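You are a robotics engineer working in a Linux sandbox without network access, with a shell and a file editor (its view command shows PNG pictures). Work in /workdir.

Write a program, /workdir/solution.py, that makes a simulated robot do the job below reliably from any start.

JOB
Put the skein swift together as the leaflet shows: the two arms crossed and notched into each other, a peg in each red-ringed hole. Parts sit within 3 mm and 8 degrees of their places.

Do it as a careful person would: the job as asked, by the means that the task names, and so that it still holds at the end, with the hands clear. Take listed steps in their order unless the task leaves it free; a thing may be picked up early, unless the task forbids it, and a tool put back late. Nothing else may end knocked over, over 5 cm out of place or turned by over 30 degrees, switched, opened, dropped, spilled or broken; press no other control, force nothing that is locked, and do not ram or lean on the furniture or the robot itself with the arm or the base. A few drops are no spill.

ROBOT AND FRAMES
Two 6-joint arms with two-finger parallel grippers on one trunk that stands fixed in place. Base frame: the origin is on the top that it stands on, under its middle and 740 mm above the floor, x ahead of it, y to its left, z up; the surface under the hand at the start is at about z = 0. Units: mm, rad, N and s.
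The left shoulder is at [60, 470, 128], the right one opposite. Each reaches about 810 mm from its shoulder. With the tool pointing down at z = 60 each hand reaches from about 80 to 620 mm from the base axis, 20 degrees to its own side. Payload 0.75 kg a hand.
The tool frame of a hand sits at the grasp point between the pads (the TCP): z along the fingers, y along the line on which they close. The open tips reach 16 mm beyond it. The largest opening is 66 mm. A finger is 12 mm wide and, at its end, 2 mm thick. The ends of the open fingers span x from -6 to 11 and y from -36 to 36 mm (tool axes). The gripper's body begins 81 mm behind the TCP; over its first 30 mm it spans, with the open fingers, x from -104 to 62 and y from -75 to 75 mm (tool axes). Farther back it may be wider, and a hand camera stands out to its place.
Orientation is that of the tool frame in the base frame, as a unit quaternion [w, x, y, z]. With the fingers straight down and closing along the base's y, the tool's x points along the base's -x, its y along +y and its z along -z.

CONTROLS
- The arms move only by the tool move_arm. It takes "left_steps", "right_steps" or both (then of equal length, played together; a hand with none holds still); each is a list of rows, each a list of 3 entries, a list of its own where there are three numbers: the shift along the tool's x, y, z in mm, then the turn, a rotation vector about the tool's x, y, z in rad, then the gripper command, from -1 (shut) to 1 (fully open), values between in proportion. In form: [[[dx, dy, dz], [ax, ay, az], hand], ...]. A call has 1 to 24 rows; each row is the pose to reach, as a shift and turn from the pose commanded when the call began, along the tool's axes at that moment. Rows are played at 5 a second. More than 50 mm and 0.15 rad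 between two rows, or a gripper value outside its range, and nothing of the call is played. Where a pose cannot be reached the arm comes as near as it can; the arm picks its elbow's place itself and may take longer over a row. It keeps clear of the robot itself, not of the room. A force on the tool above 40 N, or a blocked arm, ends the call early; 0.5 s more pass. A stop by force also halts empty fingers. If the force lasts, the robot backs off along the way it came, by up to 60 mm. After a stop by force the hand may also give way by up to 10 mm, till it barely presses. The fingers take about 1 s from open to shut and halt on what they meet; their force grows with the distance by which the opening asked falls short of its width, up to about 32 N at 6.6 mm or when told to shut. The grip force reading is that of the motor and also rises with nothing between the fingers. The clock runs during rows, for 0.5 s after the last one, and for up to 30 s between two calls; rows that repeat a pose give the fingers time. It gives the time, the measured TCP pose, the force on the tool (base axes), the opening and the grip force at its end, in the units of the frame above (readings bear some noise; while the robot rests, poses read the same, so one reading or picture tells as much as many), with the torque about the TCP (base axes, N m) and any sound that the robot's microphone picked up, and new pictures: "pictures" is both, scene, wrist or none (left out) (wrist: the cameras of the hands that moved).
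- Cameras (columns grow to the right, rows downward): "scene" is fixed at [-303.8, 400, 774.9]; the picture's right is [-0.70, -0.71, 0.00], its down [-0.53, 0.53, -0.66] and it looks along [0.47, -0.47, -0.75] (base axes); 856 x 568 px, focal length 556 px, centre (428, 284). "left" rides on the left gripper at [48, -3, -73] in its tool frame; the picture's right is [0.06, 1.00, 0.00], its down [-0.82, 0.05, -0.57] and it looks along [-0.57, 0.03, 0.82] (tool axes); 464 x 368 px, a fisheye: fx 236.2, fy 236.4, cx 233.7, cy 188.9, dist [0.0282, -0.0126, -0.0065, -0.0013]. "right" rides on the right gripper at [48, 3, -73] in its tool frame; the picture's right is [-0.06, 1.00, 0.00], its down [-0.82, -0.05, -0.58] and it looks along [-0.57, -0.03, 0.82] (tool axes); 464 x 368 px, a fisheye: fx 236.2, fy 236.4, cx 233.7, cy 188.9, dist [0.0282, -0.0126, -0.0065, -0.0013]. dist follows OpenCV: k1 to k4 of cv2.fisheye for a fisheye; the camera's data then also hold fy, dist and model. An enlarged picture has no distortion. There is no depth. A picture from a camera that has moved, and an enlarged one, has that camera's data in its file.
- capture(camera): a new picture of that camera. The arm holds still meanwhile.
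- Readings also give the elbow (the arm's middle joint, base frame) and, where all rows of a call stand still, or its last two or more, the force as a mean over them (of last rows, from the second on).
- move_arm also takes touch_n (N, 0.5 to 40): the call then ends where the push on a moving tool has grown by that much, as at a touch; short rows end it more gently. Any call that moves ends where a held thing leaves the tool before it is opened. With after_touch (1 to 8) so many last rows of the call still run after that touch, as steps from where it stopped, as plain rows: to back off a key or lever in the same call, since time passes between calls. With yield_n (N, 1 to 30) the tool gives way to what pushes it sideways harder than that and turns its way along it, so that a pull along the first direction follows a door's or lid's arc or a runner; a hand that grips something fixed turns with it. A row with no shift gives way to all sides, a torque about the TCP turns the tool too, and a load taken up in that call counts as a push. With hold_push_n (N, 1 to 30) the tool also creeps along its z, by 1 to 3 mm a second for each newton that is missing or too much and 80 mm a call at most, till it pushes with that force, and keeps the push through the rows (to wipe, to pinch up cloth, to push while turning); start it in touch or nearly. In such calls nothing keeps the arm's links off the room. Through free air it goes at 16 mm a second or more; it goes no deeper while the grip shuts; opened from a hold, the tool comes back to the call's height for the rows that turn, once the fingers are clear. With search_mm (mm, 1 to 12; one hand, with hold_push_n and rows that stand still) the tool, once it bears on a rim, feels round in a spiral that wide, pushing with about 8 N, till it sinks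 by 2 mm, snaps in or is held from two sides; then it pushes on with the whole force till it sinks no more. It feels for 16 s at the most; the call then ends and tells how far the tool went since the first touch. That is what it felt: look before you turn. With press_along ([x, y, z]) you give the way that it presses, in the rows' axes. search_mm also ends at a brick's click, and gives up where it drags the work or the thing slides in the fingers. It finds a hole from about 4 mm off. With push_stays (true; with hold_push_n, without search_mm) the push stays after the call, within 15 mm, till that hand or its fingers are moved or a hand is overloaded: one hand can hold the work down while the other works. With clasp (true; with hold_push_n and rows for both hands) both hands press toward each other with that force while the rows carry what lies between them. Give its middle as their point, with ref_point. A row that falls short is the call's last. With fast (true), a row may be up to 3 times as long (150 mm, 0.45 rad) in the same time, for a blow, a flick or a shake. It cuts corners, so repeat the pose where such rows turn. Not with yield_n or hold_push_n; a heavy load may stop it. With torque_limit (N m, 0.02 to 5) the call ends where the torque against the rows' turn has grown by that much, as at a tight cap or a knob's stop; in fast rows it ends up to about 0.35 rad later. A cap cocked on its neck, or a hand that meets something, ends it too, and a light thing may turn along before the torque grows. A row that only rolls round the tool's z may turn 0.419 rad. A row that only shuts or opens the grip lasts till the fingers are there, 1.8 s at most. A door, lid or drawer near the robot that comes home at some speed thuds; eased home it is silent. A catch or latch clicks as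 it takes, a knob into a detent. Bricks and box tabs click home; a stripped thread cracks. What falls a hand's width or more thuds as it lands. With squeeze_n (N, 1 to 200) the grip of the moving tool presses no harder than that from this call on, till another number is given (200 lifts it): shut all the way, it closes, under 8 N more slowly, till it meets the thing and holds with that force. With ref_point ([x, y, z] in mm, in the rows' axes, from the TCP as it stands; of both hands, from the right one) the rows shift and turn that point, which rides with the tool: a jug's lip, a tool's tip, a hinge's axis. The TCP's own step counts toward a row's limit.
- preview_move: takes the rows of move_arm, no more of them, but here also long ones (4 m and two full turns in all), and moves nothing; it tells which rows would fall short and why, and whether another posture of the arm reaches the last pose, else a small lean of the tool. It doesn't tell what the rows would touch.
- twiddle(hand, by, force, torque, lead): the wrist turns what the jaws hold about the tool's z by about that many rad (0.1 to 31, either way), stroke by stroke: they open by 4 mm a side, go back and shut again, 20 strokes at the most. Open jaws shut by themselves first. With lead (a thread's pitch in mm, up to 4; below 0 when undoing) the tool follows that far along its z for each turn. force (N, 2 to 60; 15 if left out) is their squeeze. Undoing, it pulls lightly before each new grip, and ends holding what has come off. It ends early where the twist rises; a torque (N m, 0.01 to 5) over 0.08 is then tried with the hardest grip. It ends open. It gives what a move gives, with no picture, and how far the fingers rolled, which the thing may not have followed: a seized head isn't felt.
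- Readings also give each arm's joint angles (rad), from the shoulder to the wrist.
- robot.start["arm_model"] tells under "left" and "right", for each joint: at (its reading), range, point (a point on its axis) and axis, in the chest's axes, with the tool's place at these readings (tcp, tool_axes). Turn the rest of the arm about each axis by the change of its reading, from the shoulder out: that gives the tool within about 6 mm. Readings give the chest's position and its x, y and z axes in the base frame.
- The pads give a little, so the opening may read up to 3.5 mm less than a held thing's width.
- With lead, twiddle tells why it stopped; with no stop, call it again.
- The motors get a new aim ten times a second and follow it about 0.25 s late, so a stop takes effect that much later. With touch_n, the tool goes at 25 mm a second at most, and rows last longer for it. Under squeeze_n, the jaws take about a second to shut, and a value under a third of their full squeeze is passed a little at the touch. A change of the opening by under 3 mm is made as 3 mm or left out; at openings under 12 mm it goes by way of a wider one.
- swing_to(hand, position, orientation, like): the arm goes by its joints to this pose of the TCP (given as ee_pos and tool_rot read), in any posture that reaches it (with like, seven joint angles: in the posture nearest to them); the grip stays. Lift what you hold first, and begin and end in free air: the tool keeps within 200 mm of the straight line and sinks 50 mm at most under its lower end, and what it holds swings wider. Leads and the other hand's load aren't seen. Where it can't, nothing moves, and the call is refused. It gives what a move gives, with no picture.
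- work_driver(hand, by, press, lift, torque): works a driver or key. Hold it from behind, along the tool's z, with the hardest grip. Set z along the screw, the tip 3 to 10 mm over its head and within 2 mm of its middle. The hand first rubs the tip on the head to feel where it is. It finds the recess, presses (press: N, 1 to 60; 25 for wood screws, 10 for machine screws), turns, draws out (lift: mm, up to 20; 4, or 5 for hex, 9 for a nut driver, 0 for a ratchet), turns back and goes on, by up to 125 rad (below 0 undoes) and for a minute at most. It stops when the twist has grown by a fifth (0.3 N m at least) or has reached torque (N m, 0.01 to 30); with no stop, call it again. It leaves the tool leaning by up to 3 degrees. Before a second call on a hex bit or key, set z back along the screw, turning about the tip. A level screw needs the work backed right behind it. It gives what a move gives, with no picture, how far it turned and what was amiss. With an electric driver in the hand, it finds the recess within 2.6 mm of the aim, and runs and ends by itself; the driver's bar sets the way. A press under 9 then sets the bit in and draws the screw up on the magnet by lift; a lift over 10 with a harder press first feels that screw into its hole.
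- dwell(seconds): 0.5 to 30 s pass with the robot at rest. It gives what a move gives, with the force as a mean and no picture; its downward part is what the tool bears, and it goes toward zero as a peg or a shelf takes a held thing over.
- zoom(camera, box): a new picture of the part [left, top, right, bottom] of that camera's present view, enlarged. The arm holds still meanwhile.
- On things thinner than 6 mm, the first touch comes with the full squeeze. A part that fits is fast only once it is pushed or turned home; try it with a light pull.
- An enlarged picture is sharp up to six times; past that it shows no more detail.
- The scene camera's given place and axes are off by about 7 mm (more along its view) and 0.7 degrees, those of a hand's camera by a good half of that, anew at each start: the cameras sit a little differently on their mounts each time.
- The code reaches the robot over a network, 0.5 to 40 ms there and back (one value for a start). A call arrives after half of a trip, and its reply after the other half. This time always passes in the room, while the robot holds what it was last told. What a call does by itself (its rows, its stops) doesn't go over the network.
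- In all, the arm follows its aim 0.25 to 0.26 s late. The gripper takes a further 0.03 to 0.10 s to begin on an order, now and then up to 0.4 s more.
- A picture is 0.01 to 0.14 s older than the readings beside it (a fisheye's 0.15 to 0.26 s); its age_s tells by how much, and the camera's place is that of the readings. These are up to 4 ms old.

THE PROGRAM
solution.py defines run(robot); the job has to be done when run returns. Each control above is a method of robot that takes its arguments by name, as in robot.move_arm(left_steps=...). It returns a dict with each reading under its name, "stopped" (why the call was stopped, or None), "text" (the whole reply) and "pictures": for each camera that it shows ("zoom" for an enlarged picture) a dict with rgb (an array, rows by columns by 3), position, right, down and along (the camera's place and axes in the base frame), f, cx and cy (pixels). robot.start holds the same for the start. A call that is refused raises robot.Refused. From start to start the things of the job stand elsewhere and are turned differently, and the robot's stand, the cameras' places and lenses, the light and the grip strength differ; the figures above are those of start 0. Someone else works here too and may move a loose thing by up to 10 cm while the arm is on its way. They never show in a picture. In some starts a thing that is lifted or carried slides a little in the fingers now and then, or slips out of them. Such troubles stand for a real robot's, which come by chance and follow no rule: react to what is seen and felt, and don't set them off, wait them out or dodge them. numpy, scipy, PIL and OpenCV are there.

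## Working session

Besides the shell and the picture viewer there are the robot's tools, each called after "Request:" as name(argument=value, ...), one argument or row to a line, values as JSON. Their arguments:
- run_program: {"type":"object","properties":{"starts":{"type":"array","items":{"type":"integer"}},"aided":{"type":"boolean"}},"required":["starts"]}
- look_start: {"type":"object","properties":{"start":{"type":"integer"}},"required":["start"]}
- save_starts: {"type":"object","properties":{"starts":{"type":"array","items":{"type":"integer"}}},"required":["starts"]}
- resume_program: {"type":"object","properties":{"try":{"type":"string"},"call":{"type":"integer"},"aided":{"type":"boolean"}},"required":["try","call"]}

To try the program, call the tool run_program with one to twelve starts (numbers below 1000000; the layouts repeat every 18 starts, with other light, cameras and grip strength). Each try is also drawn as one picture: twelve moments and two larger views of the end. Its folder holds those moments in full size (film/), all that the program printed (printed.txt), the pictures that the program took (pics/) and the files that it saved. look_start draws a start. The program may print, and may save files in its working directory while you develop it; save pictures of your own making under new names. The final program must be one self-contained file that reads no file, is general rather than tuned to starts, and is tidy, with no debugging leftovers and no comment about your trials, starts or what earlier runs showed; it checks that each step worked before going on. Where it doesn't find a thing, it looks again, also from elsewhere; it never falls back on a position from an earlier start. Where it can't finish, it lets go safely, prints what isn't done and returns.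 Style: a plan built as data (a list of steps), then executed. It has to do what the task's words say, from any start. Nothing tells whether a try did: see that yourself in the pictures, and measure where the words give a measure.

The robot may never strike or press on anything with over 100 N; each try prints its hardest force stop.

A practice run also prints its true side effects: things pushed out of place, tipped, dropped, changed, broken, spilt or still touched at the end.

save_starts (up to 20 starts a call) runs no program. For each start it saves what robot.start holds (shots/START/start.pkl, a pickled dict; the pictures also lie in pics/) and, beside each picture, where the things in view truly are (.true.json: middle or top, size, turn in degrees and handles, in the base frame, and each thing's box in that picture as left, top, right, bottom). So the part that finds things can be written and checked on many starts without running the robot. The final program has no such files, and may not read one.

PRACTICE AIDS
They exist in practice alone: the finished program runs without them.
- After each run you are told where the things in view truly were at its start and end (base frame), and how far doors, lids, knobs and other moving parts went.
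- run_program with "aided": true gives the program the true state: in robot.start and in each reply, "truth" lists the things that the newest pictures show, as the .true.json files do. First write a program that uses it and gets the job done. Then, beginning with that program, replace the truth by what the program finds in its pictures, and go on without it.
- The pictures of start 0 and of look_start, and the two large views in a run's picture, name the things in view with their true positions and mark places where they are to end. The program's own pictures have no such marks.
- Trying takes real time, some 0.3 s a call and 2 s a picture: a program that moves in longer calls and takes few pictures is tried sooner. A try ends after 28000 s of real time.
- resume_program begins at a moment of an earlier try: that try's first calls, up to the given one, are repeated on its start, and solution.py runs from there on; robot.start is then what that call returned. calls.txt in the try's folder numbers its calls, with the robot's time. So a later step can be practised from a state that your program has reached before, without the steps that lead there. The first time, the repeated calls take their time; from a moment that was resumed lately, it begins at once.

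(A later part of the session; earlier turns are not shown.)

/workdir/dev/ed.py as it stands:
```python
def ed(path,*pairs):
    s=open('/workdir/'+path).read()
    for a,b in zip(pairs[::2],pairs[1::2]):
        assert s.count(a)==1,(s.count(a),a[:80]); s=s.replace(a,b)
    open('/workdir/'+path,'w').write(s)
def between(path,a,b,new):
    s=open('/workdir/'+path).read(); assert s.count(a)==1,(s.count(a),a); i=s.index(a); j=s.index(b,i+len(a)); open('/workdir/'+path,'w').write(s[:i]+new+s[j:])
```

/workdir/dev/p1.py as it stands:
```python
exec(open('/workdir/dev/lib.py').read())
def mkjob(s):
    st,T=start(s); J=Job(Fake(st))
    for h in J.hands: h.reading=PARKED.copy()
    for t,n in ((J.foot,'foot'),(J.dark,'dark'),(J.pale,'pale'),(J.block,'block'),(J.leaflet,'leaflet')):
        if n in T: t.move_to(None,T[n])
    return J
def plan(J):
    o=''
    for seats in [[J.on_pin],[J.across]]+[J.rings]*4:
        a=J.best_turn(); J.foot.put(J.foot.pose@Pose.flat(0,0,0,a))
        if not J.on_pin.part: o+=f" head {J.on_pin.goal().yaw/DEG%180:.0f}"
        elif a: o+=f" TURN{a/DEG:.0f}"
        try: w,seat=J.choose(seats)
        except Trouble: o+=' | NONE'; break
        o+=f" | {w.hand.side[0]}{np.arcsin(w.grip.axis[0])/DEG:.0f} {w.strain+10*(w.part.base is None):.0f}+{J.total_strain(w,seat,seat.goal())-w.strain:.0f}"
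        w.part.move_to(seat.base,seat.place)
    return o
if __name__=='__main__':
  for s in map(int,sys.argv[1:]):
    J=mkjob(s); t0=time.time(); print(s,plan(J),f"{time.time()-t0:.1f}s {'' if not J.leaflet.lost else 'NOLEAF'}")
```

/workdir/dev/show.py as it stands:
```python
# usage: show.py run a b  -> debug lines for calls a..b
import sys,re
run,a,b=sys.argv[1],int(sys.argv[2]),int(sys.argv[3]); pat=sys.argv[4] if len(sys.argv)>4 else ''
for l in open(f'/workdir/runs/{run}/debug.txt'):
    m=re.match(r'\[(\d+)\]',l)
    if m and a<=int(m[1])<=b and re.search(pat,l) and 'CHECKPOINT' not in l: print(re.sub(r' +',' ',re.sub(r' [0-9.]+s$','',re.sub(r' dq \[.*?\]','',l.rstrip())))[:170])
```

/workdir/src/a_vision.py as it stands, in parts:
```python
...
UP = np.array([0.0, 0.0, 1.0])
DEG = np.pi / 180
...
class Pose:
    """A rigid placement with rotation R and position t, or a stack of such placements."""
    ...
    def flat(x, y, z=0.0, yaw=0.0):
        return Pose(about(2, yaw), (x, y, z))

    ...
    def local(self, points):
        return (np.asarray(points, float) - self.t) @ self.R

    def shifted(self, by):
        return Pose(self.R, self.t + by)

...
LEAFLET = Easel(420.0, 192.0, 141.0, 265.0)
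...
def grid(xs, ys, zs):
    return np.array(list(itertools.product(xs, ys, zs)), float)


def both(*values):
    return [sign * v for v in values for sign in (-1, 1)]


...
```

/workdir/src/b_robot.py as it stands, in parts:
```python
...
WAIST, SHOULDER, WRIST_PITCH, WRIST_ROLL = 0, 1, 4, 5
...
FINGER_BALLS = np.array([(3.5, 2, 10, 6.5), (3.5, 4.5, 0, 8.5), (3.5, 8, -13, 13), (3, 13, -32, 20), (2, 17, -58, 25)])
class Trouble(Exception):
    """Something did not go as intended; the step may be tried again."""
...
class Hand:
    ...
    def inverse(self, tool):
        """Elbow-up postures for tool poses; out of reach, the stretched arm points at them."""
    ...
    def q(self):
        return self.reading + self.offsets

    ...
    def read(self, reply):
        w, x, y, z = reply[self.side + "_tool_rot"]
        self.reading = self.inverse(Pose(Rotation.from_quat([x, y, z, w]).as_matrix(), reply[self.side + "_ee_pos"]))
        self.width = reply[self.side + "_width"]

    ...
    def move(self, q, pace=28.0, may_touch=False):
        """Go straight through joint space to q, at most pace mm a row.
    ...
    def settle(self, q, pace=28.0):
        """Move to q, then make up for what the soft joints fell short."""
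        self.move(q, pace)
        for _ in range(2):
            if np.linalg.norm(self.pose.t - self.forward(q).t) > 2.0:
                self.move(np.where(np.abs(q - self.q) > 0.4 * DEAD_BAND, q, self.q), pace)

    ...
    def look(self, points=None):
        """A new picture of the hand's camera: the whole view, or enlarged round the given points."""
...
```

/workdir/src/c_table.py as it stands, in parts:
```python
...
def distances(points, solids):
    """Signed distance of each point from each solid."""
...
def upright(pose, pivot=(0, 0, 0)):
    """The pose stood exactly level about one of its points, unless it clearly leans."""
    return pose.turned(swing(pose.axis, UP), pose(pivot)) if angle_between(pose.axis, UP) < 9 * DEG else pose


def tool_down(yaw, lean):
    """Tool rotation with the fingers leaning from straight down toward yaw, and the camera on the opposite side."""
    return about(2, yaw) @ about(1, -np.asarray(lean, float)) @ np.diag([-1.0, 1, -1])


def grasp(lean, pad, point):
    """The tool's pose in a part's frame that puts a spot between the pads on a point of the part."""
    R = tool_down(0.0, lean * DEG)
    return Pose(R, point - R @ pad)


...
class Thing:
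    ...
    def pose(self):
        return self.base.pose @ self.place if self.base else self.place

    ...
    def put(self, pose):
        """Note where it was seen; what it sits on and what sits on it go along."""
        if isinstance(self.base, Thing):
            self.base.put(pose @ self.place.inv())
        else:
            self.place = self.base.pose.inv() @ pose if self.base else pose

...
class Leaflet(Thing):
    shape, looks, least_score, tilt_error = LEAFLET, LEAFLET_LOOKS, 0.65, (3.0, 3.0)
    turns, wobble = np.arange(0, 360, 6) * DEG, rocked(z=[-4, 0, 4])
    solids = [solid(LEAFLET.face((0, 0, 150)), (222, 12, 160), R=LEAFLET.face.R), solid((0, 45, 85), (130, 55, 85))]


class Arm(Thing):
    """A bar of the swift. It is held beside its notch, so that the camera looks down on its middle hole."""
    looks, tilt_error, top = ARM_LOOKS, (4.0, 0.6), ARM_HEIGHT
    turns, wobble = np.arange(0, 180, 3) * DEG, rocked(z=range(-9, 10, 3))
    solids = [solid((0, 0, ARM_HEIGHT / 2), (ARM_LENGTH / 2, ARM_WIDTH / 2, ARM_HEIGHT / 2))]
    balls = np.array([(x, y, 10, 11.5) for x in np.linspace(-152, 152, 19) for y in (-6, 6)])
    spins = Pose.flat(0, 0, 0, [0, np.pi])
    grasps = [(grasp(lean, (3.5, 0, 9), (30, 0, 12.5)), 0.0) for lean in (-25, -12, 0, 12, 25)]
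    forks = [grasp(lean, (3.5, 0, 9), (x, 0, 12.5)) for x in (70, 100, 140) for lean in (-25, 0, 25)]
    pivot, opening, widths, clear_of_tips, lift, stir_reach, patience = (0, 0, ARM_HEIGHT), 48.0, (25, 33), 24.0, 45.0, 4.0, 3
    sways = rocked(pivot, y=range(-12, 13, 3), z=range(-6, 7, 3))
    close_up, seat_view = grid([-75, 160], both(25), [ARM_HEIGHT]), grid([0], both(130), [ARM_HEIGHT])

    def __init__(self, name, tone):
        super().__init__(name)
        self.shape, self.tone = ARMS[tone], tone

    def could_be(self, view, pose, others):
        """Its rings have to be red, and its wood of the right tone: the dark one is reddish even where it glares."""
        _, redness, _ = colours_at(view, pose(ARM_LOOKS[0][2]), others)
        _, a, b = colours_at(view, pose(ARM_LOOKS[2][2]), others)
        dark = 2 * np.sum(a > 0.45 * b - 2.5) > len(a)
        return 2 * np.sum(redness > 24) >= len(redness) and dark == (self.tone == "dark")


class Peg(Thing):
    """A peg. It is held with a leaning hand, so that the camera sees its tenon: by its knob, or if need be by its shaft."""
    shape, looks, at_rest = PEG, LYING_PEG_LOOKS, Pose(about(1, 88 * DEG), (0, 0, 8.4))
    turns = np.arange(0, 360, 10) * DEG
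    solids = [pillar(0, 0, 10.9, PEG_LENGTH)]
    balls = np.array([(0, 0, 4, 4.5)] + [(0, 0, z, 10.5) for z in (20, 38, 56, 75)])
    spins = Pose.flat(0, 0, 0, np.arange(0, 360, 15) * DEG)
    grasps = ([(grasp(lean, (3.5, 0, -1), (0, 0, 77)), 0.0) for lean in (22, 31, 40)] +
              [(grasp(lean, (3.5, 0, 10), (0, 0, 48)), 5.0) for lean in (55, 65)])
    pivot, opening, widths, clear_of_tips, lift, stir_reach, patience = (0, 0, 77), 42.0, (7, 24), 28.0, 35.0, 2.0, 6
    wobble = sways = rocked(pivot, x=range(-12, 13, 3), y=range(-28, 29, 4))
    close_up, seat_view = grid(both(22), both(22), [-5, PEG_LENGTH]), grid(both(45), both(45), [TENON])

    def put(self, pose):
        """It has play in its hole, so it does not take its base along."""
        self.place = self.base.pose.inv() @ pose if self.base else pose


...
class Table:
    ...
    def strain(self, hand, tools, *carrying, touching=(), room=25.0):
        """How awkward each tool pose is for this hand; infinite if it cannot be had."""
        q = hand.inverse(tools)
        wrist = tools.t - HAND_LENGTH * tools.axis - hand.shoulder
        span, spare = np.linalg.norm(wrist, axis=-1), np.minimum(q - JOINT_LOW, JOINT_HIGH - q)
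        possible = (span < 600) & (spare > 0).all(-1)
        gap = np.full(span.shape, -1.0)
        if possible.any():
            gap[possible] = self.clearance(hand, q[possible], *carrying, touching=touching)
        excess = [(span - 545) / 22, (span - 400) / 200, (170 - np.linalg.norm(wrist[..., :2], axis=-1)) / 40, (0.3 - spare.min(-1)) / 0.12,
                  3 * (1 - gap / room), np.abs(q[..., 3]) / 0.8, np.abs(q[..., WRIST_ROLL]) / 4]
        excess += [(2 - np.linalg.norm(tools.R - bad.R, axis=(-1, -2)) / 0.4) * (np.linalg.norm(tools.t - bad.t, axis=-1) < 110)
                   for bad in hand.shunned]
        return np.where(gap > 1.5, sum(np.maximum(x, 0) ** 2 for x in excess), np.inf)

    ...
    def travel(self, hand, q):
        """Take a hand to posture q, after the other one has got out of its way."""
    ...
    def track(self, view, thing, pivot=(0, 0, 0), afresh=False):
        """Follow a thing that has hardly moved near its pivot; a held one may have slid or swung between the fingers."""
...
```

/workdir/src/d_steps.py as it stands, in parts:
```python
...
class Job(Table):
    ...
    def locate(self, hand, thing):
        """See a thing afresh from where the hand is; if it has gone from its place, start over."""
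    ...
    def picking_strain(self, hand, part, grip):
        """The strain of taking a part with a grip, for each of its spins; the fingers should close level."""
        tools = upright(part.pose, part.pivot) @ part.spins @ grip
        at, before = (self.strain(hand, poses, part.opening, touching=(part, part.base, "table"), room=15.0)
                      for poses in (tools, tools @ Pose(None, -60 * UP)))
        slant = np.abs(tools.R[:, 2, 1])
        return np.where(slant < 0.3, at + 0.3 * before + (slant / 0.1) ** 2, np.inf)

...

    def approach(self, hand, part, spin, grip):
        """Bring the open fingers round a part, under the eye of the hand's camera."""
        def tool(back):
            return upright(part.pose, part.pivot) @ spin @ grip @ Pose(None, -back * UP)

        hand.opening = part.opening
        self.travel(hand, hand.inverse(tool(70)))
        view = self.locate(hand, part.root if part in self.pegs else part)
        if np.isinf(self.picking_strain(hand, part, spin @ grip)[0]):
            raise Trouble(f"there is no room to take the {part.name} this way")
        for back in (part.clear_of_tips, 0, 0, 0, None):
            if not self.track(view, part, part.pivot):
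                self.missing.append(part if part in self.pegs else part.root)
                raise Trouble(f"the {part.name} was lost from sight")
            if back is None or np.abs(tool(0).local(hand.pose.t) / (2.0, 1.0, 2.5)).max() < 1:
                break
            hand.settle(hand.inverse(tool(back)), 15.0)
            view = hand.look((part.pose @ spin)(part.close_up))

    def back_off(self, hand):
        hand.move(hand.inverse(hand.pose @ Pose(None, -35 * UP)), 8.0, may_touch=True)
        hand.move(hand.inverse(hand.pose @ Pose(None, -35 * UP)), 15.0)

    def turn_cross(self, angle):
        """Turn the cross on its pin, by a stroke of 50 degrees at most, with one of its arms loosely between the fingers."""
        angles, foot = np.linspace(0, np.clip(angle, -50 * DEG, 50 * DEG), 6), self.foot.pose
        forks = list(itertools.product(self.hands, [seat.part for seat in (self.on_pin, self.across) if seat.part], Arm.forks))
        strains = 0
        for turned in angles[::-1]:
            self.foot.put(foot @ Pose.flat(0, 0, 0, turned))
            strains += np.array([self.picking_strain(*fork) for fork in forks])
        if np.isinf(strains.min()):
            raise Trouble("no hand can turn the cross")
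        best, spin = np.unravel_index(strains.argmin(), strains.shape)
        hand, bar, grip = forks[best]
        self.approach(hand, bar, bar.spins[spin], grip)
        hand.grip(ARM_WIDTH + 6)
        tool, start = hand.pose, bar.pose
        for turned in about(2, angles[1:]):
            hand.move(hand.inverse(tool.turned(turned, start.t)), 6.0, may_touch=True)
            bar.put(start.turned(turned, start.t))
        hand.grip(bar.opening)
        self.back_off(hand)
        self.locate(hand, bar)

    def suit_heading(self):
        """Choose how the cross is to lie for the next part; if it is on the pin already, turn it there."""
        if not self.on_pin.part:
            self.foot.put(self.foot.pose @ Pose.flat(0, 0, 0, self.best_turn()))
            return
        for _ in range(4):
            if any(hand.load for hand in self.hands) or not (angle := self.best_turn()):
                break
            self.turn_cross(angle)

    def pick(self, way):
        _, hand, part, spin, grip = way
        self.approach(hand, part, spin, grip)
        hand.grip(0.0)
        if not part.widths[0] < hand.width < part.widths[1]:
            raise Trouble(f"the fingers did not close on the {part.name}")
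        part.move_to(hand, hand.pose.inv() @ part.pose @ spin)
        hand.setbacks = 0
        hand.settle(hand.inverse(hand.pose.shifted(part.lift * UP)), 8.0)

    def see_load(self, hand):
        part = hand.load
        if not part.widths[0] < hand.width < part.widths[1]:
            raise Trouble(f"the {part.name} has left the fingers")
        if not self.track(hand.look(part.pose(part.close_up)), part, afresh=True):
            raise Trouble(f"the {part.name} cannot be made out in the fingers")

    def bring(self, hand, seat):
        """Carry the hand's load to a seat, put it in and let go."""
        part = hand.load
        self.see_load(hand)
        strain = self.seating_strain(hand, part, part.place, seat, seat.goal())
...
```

```bash
cd /workdir && python3 - <<'EOF'
exec(open('/workdir/dev/ed.py').read())
ed('src/c_table.py','''(222, 12, 160), R=LEAFLET.face.R)''','''(218, 5, 158), R=LEAFLET.face.R)''',
'''np.linspace(-152, 152, 19)''','''np.linspace(-151, 151, 19)''',
'''    forks = [grasp(lean, (3.5, 0, 9), (x, 0, 12.5)) for x in (70, 100, 140) for lean in (-25, 0, 25)]
''','',
'''        excess = [(span - 545) / 22, (span - 400) / 200, (170 - np.linalg.norm(wrist[..., :2], axis=-1)) / 40, (0.3 - spare.min(-1)) / 0.12,
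                  3 * (1 - gap / room), np.abs(q[..., 3]) / 0.8, np.abs(q[..., WRIST_ROLL]) / 4]
''','''        excess = [(span - 588) / 5, (span - 545) / 22, (span - 400) / 200, (170 - np.linalg.norm(wrist[..., :2], axis=-1)) / 40,
                  (0.3 - spare.min(-1)) / 0.12, (5 - gap) / 1.5, 3 * (1 - gap / room), np.abs(q[..., 3]) / 0.8, np.abs(q[..., WRIST_ROLL]) / 4]
''','''np.where(gap > 1.5,''','''np.where(gap > 0,''','span < 600','span < 602',
'''class Peg(Thing):''','''    def pushes(self, sense):
        """Tool poses in its frame with the shut fingers against a side, to turn it in that sense, and the way that each pushes."""
        yaw, lean, x = grid(range(0, 360, 30), (-20, 0, 20, 35), both(80, 140)).T
        R, ways = tool_down(yaw * DEG, lean * DEG), np.outer(np.sign(x * sense), (0, 1, 0))
        tools = Pose(R, np.c_[x, 0 * x, 0 * x + 7] - 45 * ways - R @ (3.5, 0, 14))
        tips = np.vstack([FINGER_BALLS, FINGER_BALLS * (1, -1, 1, 1)])
        gaps = (distances(tools(tips[:, :3]), self.solids)[..., 0] - tips[:, 3]).min(1, keepdims=True)
        return tools.shifted(gaps * ways), ways


class Peg(Thing):''')
s=open('/workdir/src/c_table.py').read().replace('''"dark")


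    def pushes''','''"dark")

    def pushes'''); open('/workdir/src/c_table.py','w').write(s)
between('src/d_steps.py','    def approach(self','    def suit_heading(','''    def turn_cross(self, angle):
        """Push the cross round on its pin with shut fingers, by a stroke of 45 degrees at most."""
        angles, foot = np.linspace(0, np.clip(angle, -45 * DEG, 45 * DEG), 6), self.foot.pose
        pushes, ways = self.dark.pushes(angle)
        pairs = list(itertools.product(self.hands, [seat.part for seat in (self.on_pin, self.across) if seat.part]))
        strains = 0
        for turned, tools in [(a, pushes) for a in angles] + [(0, pushes.shifted(height * UP - 14 * ways)) for height in (0, 70)]:
            self.foot.put(foot @ Pose.flat(0, 0, 0, turned))
            strains += np.array([self.strain(hand, upright(bar.pose) @ tools, 0.0, touching=(bar,)) for hand, bar in pairs])
        if np.isinf(strains.min()):
            raise Trouble("no hand can turn the cross")
        pair, best = np.unravel_index(strains.argmin(), strains.shape)
        (hand, bar), push, way = pairs[pair], pushes[best], ways[best]

        def posture(back, height):
            return hand.inverse(upright(bar.pose) @ push.shifted(height * UP - back * way))

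        hand.opening = 0.0
        self.travel(hand, posture(14, 70))
        self.locate(hand, bar)
        hand.move(posture(14, 25), 12.0)
        hand.settle(posture(14, 0), 8.0)
        for step in np.diff(angles):
            self.foot.put(self.foot.pose @ Pose.flat(0, 0, 0, step))
            hand.move(posture(0, 0), 5.0, may_touch=True)
        for height in (0, 30, 70):
            hand.move(posture(12, height), 12.0)
        self.locate(hand, bar)

''')
between('src/d_steps.py','    def pick(self','        hand.grip(0.0)\n        if not part.widths','''    def pick(self, way):
        """Bring the fingers round a part under the eye of the hand's camera, take it and lift it."""
        _, hand, part, spin, grip = way

        def tool(back):
            return upright(part.pose, part.pivot) @ spin @ grip @ Pose(None, -back * UP)

        hand.opening = part.opening
        self.travel(hand, hand.inverse(tool(70)))
        view = self.locate(hand, part.root)
        if np.isinf(self.picking_strain(hand, part, spin @ grip)[0]):
            raise Trouble(f"there is no room to take the {part.name} this way")
        for back in (part.clear_of_tips, 0, 0, 0, None):
            if not self.track(view, part, part.pivot):
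                self.missing.append(part)
                raise Trouble(f"the {part.name} was lost from sight")
            if back is None or np.abs(tool(0).local(hand.pose.t) / (2.0, 1.0, 2.5)).max() < 1:
                break
            hand.settle(hand.inverse(tool(back)), 15.0)
            view = hand.look((part.pose @ spin)(part.close_up))
''')
ed('src/d_steps.py','''        self.back_off(hand)
''','''        hand.move(hand.inverse(hand.pose @ Pose(None, -35 * UP)), 8.0, may_touch=True)
        hand.move(hand.inverse(hand.pose @ Pose(None, -35 * UP)), 15.0)
''')
EOF
dev/build.sh dev/hook.py; python3 dev/p1.py 2 8 13 17 ; python3 dev/show.py 021_start31 50 80 | cut -c1-150; python3 dev/show.py 021_start31 270 301 'holds|spot|route|PRINT' | cut -c1-150
```

```text
1797 solution.py
2  head 120 | r-25 0+1 TURN75 | r-25 0+1 | l22 0+0 | l22 1+0 | l31 1+0 | l22 1+0 13.5s NOLEAF
8  head 110 | l25 1+1 | l-25 0+4 | r22 0+0 | r22 0+0 | r22 1+0 | r22 1+1 14.4s 
13  head 115 | r-25 0+2 TURN15 | r-25 0+2 | l31 0+0 | l31 0+0 | l31 0+0 TURN15 | l40 1+6 8.8s 
17  head 29 | r-25 1+1 TURN-45 | r-25 1+2 | l22 0+0 | l31 0+0 | l40 1+1 | l40 1+2 8.9s 
[50] track dark arm ok s1.00 n236 e0.31 [414.7 11.4 53.6] yaw-70.0 ax[0.4 0.5] d[ 0. -0. 0.]
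[50] track foot ok s0.87 n78 e0.58 [414.9 12.1 -0.6] yaw110.1 ax[ 0.1 -0. ] d[-0. 0.3 -0.6]
[50] watch MISS [-0.5 -0.6 12.2] yaw -0.1 tilt [0.4 0.5]
[51] move right tcp [427.7 -22.8 60.7] err [-0. -0.6 -1.2] F [2.4, 2.0, 3.2] w 29.9
[52] track dark arm ok s0.99 n237 e0.32 [415.1 11.7 42.4] yaw-69.9 ax[0.4 0.3] d[-0. -0. 0.]
[52] track foot ok s0.88 n99 e0.49 [415. 12.2 -0.3] yaw110.1 ax[ 0.1 -0. ] d[0. 0.1 0.3]
[52] watch MISS [-0.1 -0.5 0.7] yaw -0.0 tilt [0.4 0.3]
[52] lower True
[53] grip right (48.0,) width 47.8
[54] move right tcp [432.9 -35.9 88.1] err [-0.2 0.8 -4.1] F [0.4, 0.2, -7.8] w 47.8
[55] move right tcp [438.2 -49. 117.3] err [-0.3 0.6 -2.4] F [-0.1, 0.0, -6.9] w 47.8
[56] learn [-0.5 -0.1 -0.2 1.5 -1. 0.3] [-0.5 0.1 -0.1 1.2 -0.4 0.8] [ 9.6 -2.7]
[56] spot foot ok s0.89 n109 e0.60 [415.2 11.5 0.2] yaw110.1 ax[0.1 0.1] d[ 0.2 -0.8 0.6]
[56] holds True miss [ 0.1 -0.6 0.4] tilt 0.2 s0.98 e0.6
[56] best_turn 30 from -70
[56] route right 1 -> [ 0. -0.1 1.3 0. 2. 0. ]
[57] move right tcp [ 333. -472.7 357.3] err [-3.7 -2.6 0.7] F [8.5, 0.0, 5.7] w 47.8
[57] route left 1 -> [-0.9 0.7 0.9 -0.2 1.1 0.4]
[59] move left tcp [429. -27.8 123.3] err [ 0.1 -2. -4.5] F [-10.0, 11.7, -0.7] w 48.1
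[60] spot dark arm ok s0.94 n282 e0.46 [416.4 12. 44. ] yaw-70.4 ax[0.2 0.1] d[1.2 0.5 1.8]
[60] track dark arm ok s0.94 n285 e0.46 [416.4 12. 44. ] yaw-70.3 ax[0.1 0.1] d[0. 0. 0.]
[61] move left tcp [439.7 -45.1 82.9] err [ 3.3 -1.4 -5. ] F [4.5, -5.7, 3.1] w 48.1
[62] move left tcp [437.2 -43.5 77.2] err [ 0.8 0.3 -10.7] F [13.3, -16.9, -1.5] w 48.1
[63] move left tcp [435.4 -43.9 81.9] err [-0.8 -0.3 -5.9] F [13.7, -18.6, -0.4] w 48.1
[64] track dark arm ok s0.95 n411 e0.23 [417.1 12.6 44.4] yaw-70.3 ax[0.2 0. ] d[0.7 0.6 0.4]
[65] move left tcp [439.7 -52.3 66.7] err [-0.9 0.4 0.2] F [-11.8, 15.1, -1.4] w 48.1
[66] track dark arm ok s0.93 n379 e0.18 [417.2 12.2 44.5] yaw-70.3 ax[0.1 0.1] d[ 0.1 -0.4 0.1]
[67] grip left (36.0,) width 36.1
[68] move left tcp [447.7 -50.2 64.9] err [-0. -0. -1.6] F [11.8, -14.3, -0.5] w 36.1
[69] move left tcp [453.3 -46.6 62.9] err [-0.8 0.1 -3.5] F [1.7, -1.4, -5.6] w 36.1
[70] move left tcp [458.6 -41.9 66.3] err [-1.5 0.6 -0.1] F [1.6, -2.5, -2.9] w 36.1
[71] move left tcp [464. -38.3 67.3] err [-1.6 -0.6 0.8] F [2.2, -3.5, -2.0] w 36.1
[72] move left tcp [467.8 -29.8 63.3] err [-2.7 2.5 -3.2] F [-10.7, 15.4, -0.9] w 36.1
[73] grip left (48.0,) width 48.1
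[74] move left tcp [456.5 -19.8 92.3] err [-0.6 0.9 -3. ] F [13.3, -16.3, -0.4] w 48.1
[75] move left tcp [445.1 -9.2 121.5] err [-0.5 1.8 -2.8] F [13.9, -15.8, -0.5] w 48.1
[76] spot dark arm ok s0.96 n287 e0.47 [417.5 13.5 44.3] yaw-42.8 ax[0.3 0.2] d[ 0.3 1.2 -0.2]
[76] turn_cross left now -43
[76] best_turn 0 from -43
[76] choose right pale arm seat 1 pick -9.3 total -7.7 lean 25
[76] route left 1 -> [ 0. -0.1 1.3 0. 2. 0. ]
[78] move left tcp [334. 472.9 358.3] err [-2.9 3. 1.8] F [8.8, -0.1, 5.4] w 48.1
[78] route right 1 -> [ 0.2 0.3 1.7 0.2 1.5 -2.7]
[80] move right tcp [ 379.6 -354.2 85.9] err [-2. 0.7 0.3] F [1.9, 0.1, 3.4] w 47.8
[281] spot dark arm ok s0.99 n362 e0.39 [417.1 13.7 43.2] yaw-36.7 ax[ 0.2 -0.1] d[-0.4 0.9 0.4]
[281] holds True miss [-0.3 0.3 0.9] tilt 0.9 s0.98 e0.5
[281] route left 1 -> [-0.7 0.2 1.5 -0.4 1.1 0.9]
[283] spot foot ok s0.79 n53 e1.48 [416.5 11.1 -2.2] yaw143.4 ax[ 0.4 -1.6] d[-0.5 -2.7 -3.4]
[283] holds False miss [-0.5 3.9 4.2] tilt 0.7 s0.95 e0.5
[283] route left 1 -> [-0.9 0.6 1. -0. 1.2 0.2]
[285] spot foot ok s0.83 n60 e0.81 [417.2 12.3 1. ] yaw143.3 ax[0.2 0.3] d[0.7 1.2 3.3]
[285] holds True miss [ 0.4 -0.2 0. ] tilt 0.3 s0.81 e0.9
[286] spot dark arm ok s0.87 n197 e0.86 [417.4 12.8 43.4] yaw-36.7 ax[ 0.3 -0. ] d[0. 0.3 0.4]
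[286] holds True miss [ 0.6 0.3 -1. ] tilt 0.7 s0.84 e0.6
[287] spot dark arm ok s0.82 n154 e0.32 [417.6 12.8 43.3] yaw-36.6 ax[ 0.3 -0.1] d[ 0.2 -0.1 -0.1]
[287] route left 3 -> [-0.9 0. 1.8 -0.1 0.8 0.1]
[291] spot dark arm ok s0.92 n167 e0.84 [417.2 12.2 42.2] yaw-36.6 ax[ 0.2 -0. ] d[-0.4 -0.6 -1. ]
[291] holds True miss [0. 0.2 1.6] tilt 1.2 s1.00 e1.5
[292] spot dark arm ok s0.99 n253 e0.57 [417.7 11.9 43.2] yaw-36.6 ax[ 0.1 -0. ] d[ 0.6 -0.3 1. ]
[292] holds True miss [-0.6 0.6 1.1] tilt 2.4 s1.00 e1.4
[293] spot pale arm ok s0.65 n162 e1.20 [416.3 13.5 43.4] yaw53.6 ax[0.1 0.3] d[-1.4 1.6 0.2]
[293] route left 1 -> [-1.1 0.5 1.1 0. 1. -0.1]
[295] spot pale arm ok s0.89 n188 e0.81 [417.5 12.4 42.5] yaw52.9 ax[0.2 0.2] d[ 1.2 -1.1 -0.9]
[295] holds True miss [-0.5 0.4 1.4] tilt 1.0 s0.94 e1.5
[296] spot pale arm ok s0.85 n67 e1.26 [418.8 12.8 40.8] yaw53.2 ax[-0.8 0.1] d[ 1.3 0.4 -1.8]
[296] route left 3 -> [-0.7 0.3 1.4 0. 0.9 -0. ]
[300] spot pale arm ok s0.90 n259 e0.46 [417.8 12.4 43.4] yaw52.8 ax[0.7 0.5] d[-1. -0.4 2.6]
[300] holds True miss [-0.5 0.5 1.8] tilt 1.1 s0.94 e1.6
[300] route left 1 -> [ 0. -0.1 1.3 0. 2. 0. ]
[301] PRINT The swift is put together.
[301] PRINT robot time 469.8 cpu 60
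```

```bash
cd /workdir && ls && wc -l src/*.py && cat dev/build.sh && cat dev/hook.py
```

```text
__pycache__
bak
dev
pics
runs
shots
solution.py
src
start0
v
  561 src/a_vision.py
  205 src/b_robot.py
  407 src/c_table.py
  515 src/d_steps.py
 1688 total
#!/bin/bash
# usage: build.sh [extra files]  -> solution.py
cd /workdir; cat src/*.py "$@" > solution.py; python3 -m py_compile solution.py && wc -l solution.py


# ======== dev hook
import pickle, time as _time, os, traceback, io
np.set_printoptions(precision=1,suppress=True,linewidth=170)
_S={'n':0,'fit':None,'pic':0,'log':[],'truth':None,'views':[],'cks':{},'picks':0}
_RESUME=None; _INJECT=None
_out=open('debug.txt','w')
def say(*a):
    print(f"[{_S['n']}]",*a,file=_out,flush=True)
class Spy:
    def __init__(s,r): s.r=r; s.start=r.start; s.Refused=r.Refused
    def __getattr__(s,n):
        def f(**k):
            try: r=getattr(s.r,n)(**k)
            except Exception as e: say('REFUSED',n,str(e)[:200]); raise
            _S['n']+=1; _S['log'].append((n,k,{a:b for a,b in r.items() if a not in ('pictures','arm_model')}))
            if r.get('truth'): _S['truth']=r['truth']
            if r.get('stopped'): say('STOPPED',r['stopped'])
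            t=r.get('text','')
            for w in ('thud','click','sound','heard','out of reach'):
                if w in t.lower(): say('SOUND',[l[:200] for l in t.splitlines() if w in l.lower()]); break
            return r
        return f
class _P(pickle.Pickler):
    def persistent_id(s,o):
        if isinstance(o,type) and globals().get(o.__name__) is o and o.__module__==Job.__module__: return ('cls',o.__name__)
        if isinstance(o,Spy): return ('robot',)
        if isinstance(o,View): return ('lens',[h.side for h in _S['job'].hands if h.lens is o][0])
def _dumps(j):
    b=io.BytesIO(); _P(b).dump(j); return b.getvalue()
def _loads(b,robot):
    class U(pickle.Unpickler):
        def persistent_load(s,p): return globals()[p[1]] if p[0]=='cls' else robot if p[0]=='robot' else View(robot.start['pictures'][p[1]])
    return U(io.BytesIO(b)).load()
def _ps(p): return f"{p.t} yaw{p.yaw/DEG:.1f} ax{p.axis[:2]/DEG}"
_refine=refine
def refine(*a,**k):
    _S['fit']=_refine(*a,**k); _S['fits'].append(_S['fit']); return _S['fit']
_S['fits']=[]
def _mark(view,thing,pose,ok):
    if not hasattr(view,'im'):
        view.im=view.rgb[...,::-1].copy(); view.no=_S['n']
        cv2.drawContours(view.im,cv2.findContours(view.hidden,cv2.RETR_LIST,cv2.CHAIN_APPROX_SIMPLE)[0],-1,(255,0,255))
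        cv2.putText(view.im,str(view.no),(4,16),0,0.6,(0,255,255),2)
    if pose is not None:
        for u,v in contour(view,thing.shape,pose,_S['job'].others(thing.family()))[1]: cv2.circle(view.im,(int(u*16),int(v*16)),12,(255,255,0) if ok else (0,0,255),-1,cv2.LINE_AA,4)
    cv2.imwrite(f"o_{view.no:03d}.jpg",view.im,[1,88])
def _wrap_see(name):
    old=getattr(Job,name)
    def f(self,view,t,*a,**k):
        before=None if t.root.lost else t.pose; _S['fit']=None; _S['fits']=[]; t0=_time.process_time()
        _S['views'].append((_S['n'],name,t.name,view.pose.R,view.pose.t,_dumps(self)))
        ok=old(self,view,t,*a,**k); fit=_S['fit']
        if ok and _S['fits']: fit=min(_S['fits'][::-1],key=lambda x:round(np.abs(x.pose.t-t.pose.t).max(),3)) if name=='track' else fit
        d='' if before is None or not ok else f"d{t.pose.t-before.t}"
        say(f"  {name}{len(_S['fits']) if name=='track' and len(_S['fits'])>1 else ''} {t.name} {'ok' if ok else 'FAIL'}",'' if fit is None else f"s{fit.support:.2f} n{fit.count} e{fit.spread:.2f}",_ps(t.pose) if ok else '',d,f"{_time.process_time()-t0:.1f}s")
        _mark(view,t,t.pose if ok else fit and fit.pose,ok); return ok
    setattr(Job,name,f)
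for _n in ('spot','track','search','search_block'): _wrap_see(_n)
def _wrap(cls,name,show):
    old=getattr(cls,name)
    def f(self,*a,**k):
        t0=_time.process_time(); r=old(self,*a,**k); say(name,show(self,r,*a),f"{_time.process_time()-t0:.1f}s"); return r
    setattr(cls,name,f)
_wrap(Table,'learn',lambda j,r,*a:f"{j.hands[0].offsets/DEG} {j.hands[1].offsets/DEG} {j.scene_shift}")
_wrap(Job,'survey',lambda j,r,*a:' '.join(f"{t.name}{t.pose.t[:2]}{t.pose.yaw/DEG:.0f}" for t in j.known(j.pegs)))
_wrap(Hand,'find_mount',lambda h,r,*a:f"{h.side} {(h.given_mount.inv()@h.mount).t}")
_wrap(Hand,'grip',lambda h,r,*a:f"{h.side} {a} width {h.width}")
_wrap(Hand,'move',lambda h,r,q,*a:f"{h.side} tcp {h.pose.t} err {h.pose.t-h.forward(q).t} dq {(h.q-q)*1e3} F {_S['log'][-1][2][h.side+'_ft_force']} w {h.width}")
_wrap(Table,'route',lambda t,r,h,q:f"{h.side} {len(r)} -> {q}")
_wrap(Fitting,'watch',lambda f,r:f"MISS {r} yaw {wrap(2*(f.part.pose.yaw-f.seat.goal().yaw))/2/DEG:.1f} tilt {f.part.pose.axis[:2]/DEG}")
_wrap(Job,'best_turn',lambda j,r:f"{r/DEG:.0f} from {(j.dark.pose if j.on_pin.part else j.on_pin.goal()).yaw/DEG:.0f}")
_wrap(Job,'turn_cross',lambda j,r,a:f"{j.active.side} now {j.dark.pose.yaw/DEG:.0f}")
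_wrap(Job,'seek',lambda j,r,t:f"{t.name} {bool(r)}")
_wrap(Job,'choose',lambda j,r,*a:f"{r[0].hand.side} {r[0].part.name} seat {j.seats.index(r[1])} pick {r[0].strain:.1f} total {j.total_strain(r[0],r[1],r[1].goal()):.1f} lean {np.arcsin(r[0].grip.axis[0])/DEG:.0f}")
_wrap(Fitting,'lower',lambda j,r,*a:f"{r}")
_wrap(Fitting,'enter',lambda j,r,*a:f"{r}")
_wrap(Seat,'holds',lambda s,r,fit:f"{r} miss {s.miss(fit.pose)} tilt {angle_between(fit.pose.axis,s.goal().axis)/DEG:.1f} s{fit.support:.2f} e{fit.spread:.1f}")
_wrap(Hand,'stir',lambda h,r,q,p,rad:f"{rad} tcp {h.pose.t} F {_S['log'][-1][2][h.side+'_ft_force']}")
_wrap(Job,'see_load',lambda j,r,h:f"{h.side} {h.load.name} hold {_ps(h.load.place.inv())}")
_wrap(Job,'set_down',lambda j,r,h:"")
def checkpoint(j):
    _S['cks'][_S['n']]=_dumps(j); say('CHECKPOINT'); pickle.dump((_S['start'],_S['cks']),open('ck.pkl','wb'))
_Job=Job
_init=Job.__init__
def _i(self,robot):
    _S['job']=self
    if _RESUME:
        robot.start,cks=pickle.load(open(f'/workdir/runs/{_RESUME[0]}/ck.pkl','rb')); _S['n']=_RESUME[1]
        self.__dict__.update(_loads(cks[_RESUME[1]],robot).__dict__); Thing.stays=itertools.count(1000+10*_S['n'])
    else: _init(self,robot)
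    _S['start']=robot.start
Job.__init__=_i
def attempt(what,action):
    checkpoint(_S['job'])
    try: action()
    except Trouble as trouble: print(f"{what}: {trouble}"); return False
    except Exception: print(what,traceback.format_exc()[-700:]); return False
    return True
_print=print
def print(*a,**k):
    if 'file' not in k: say('PRINT',*a); a=(f"[{_S['n']}]",)+a
    _print(*a,**k)
_run=run
def run(robot):
    try: _run(Spy(robot))
    except Exception: print(traceback.format_exc()[-1500:])
    pickle.dump((_S['log'],_S['views']),open('log.pkl','wb')); print('robot time',[r['time'] for _,_,r in _S['log'] if 'time' in r][-1],'cpu',round(_time.process_time()))
```

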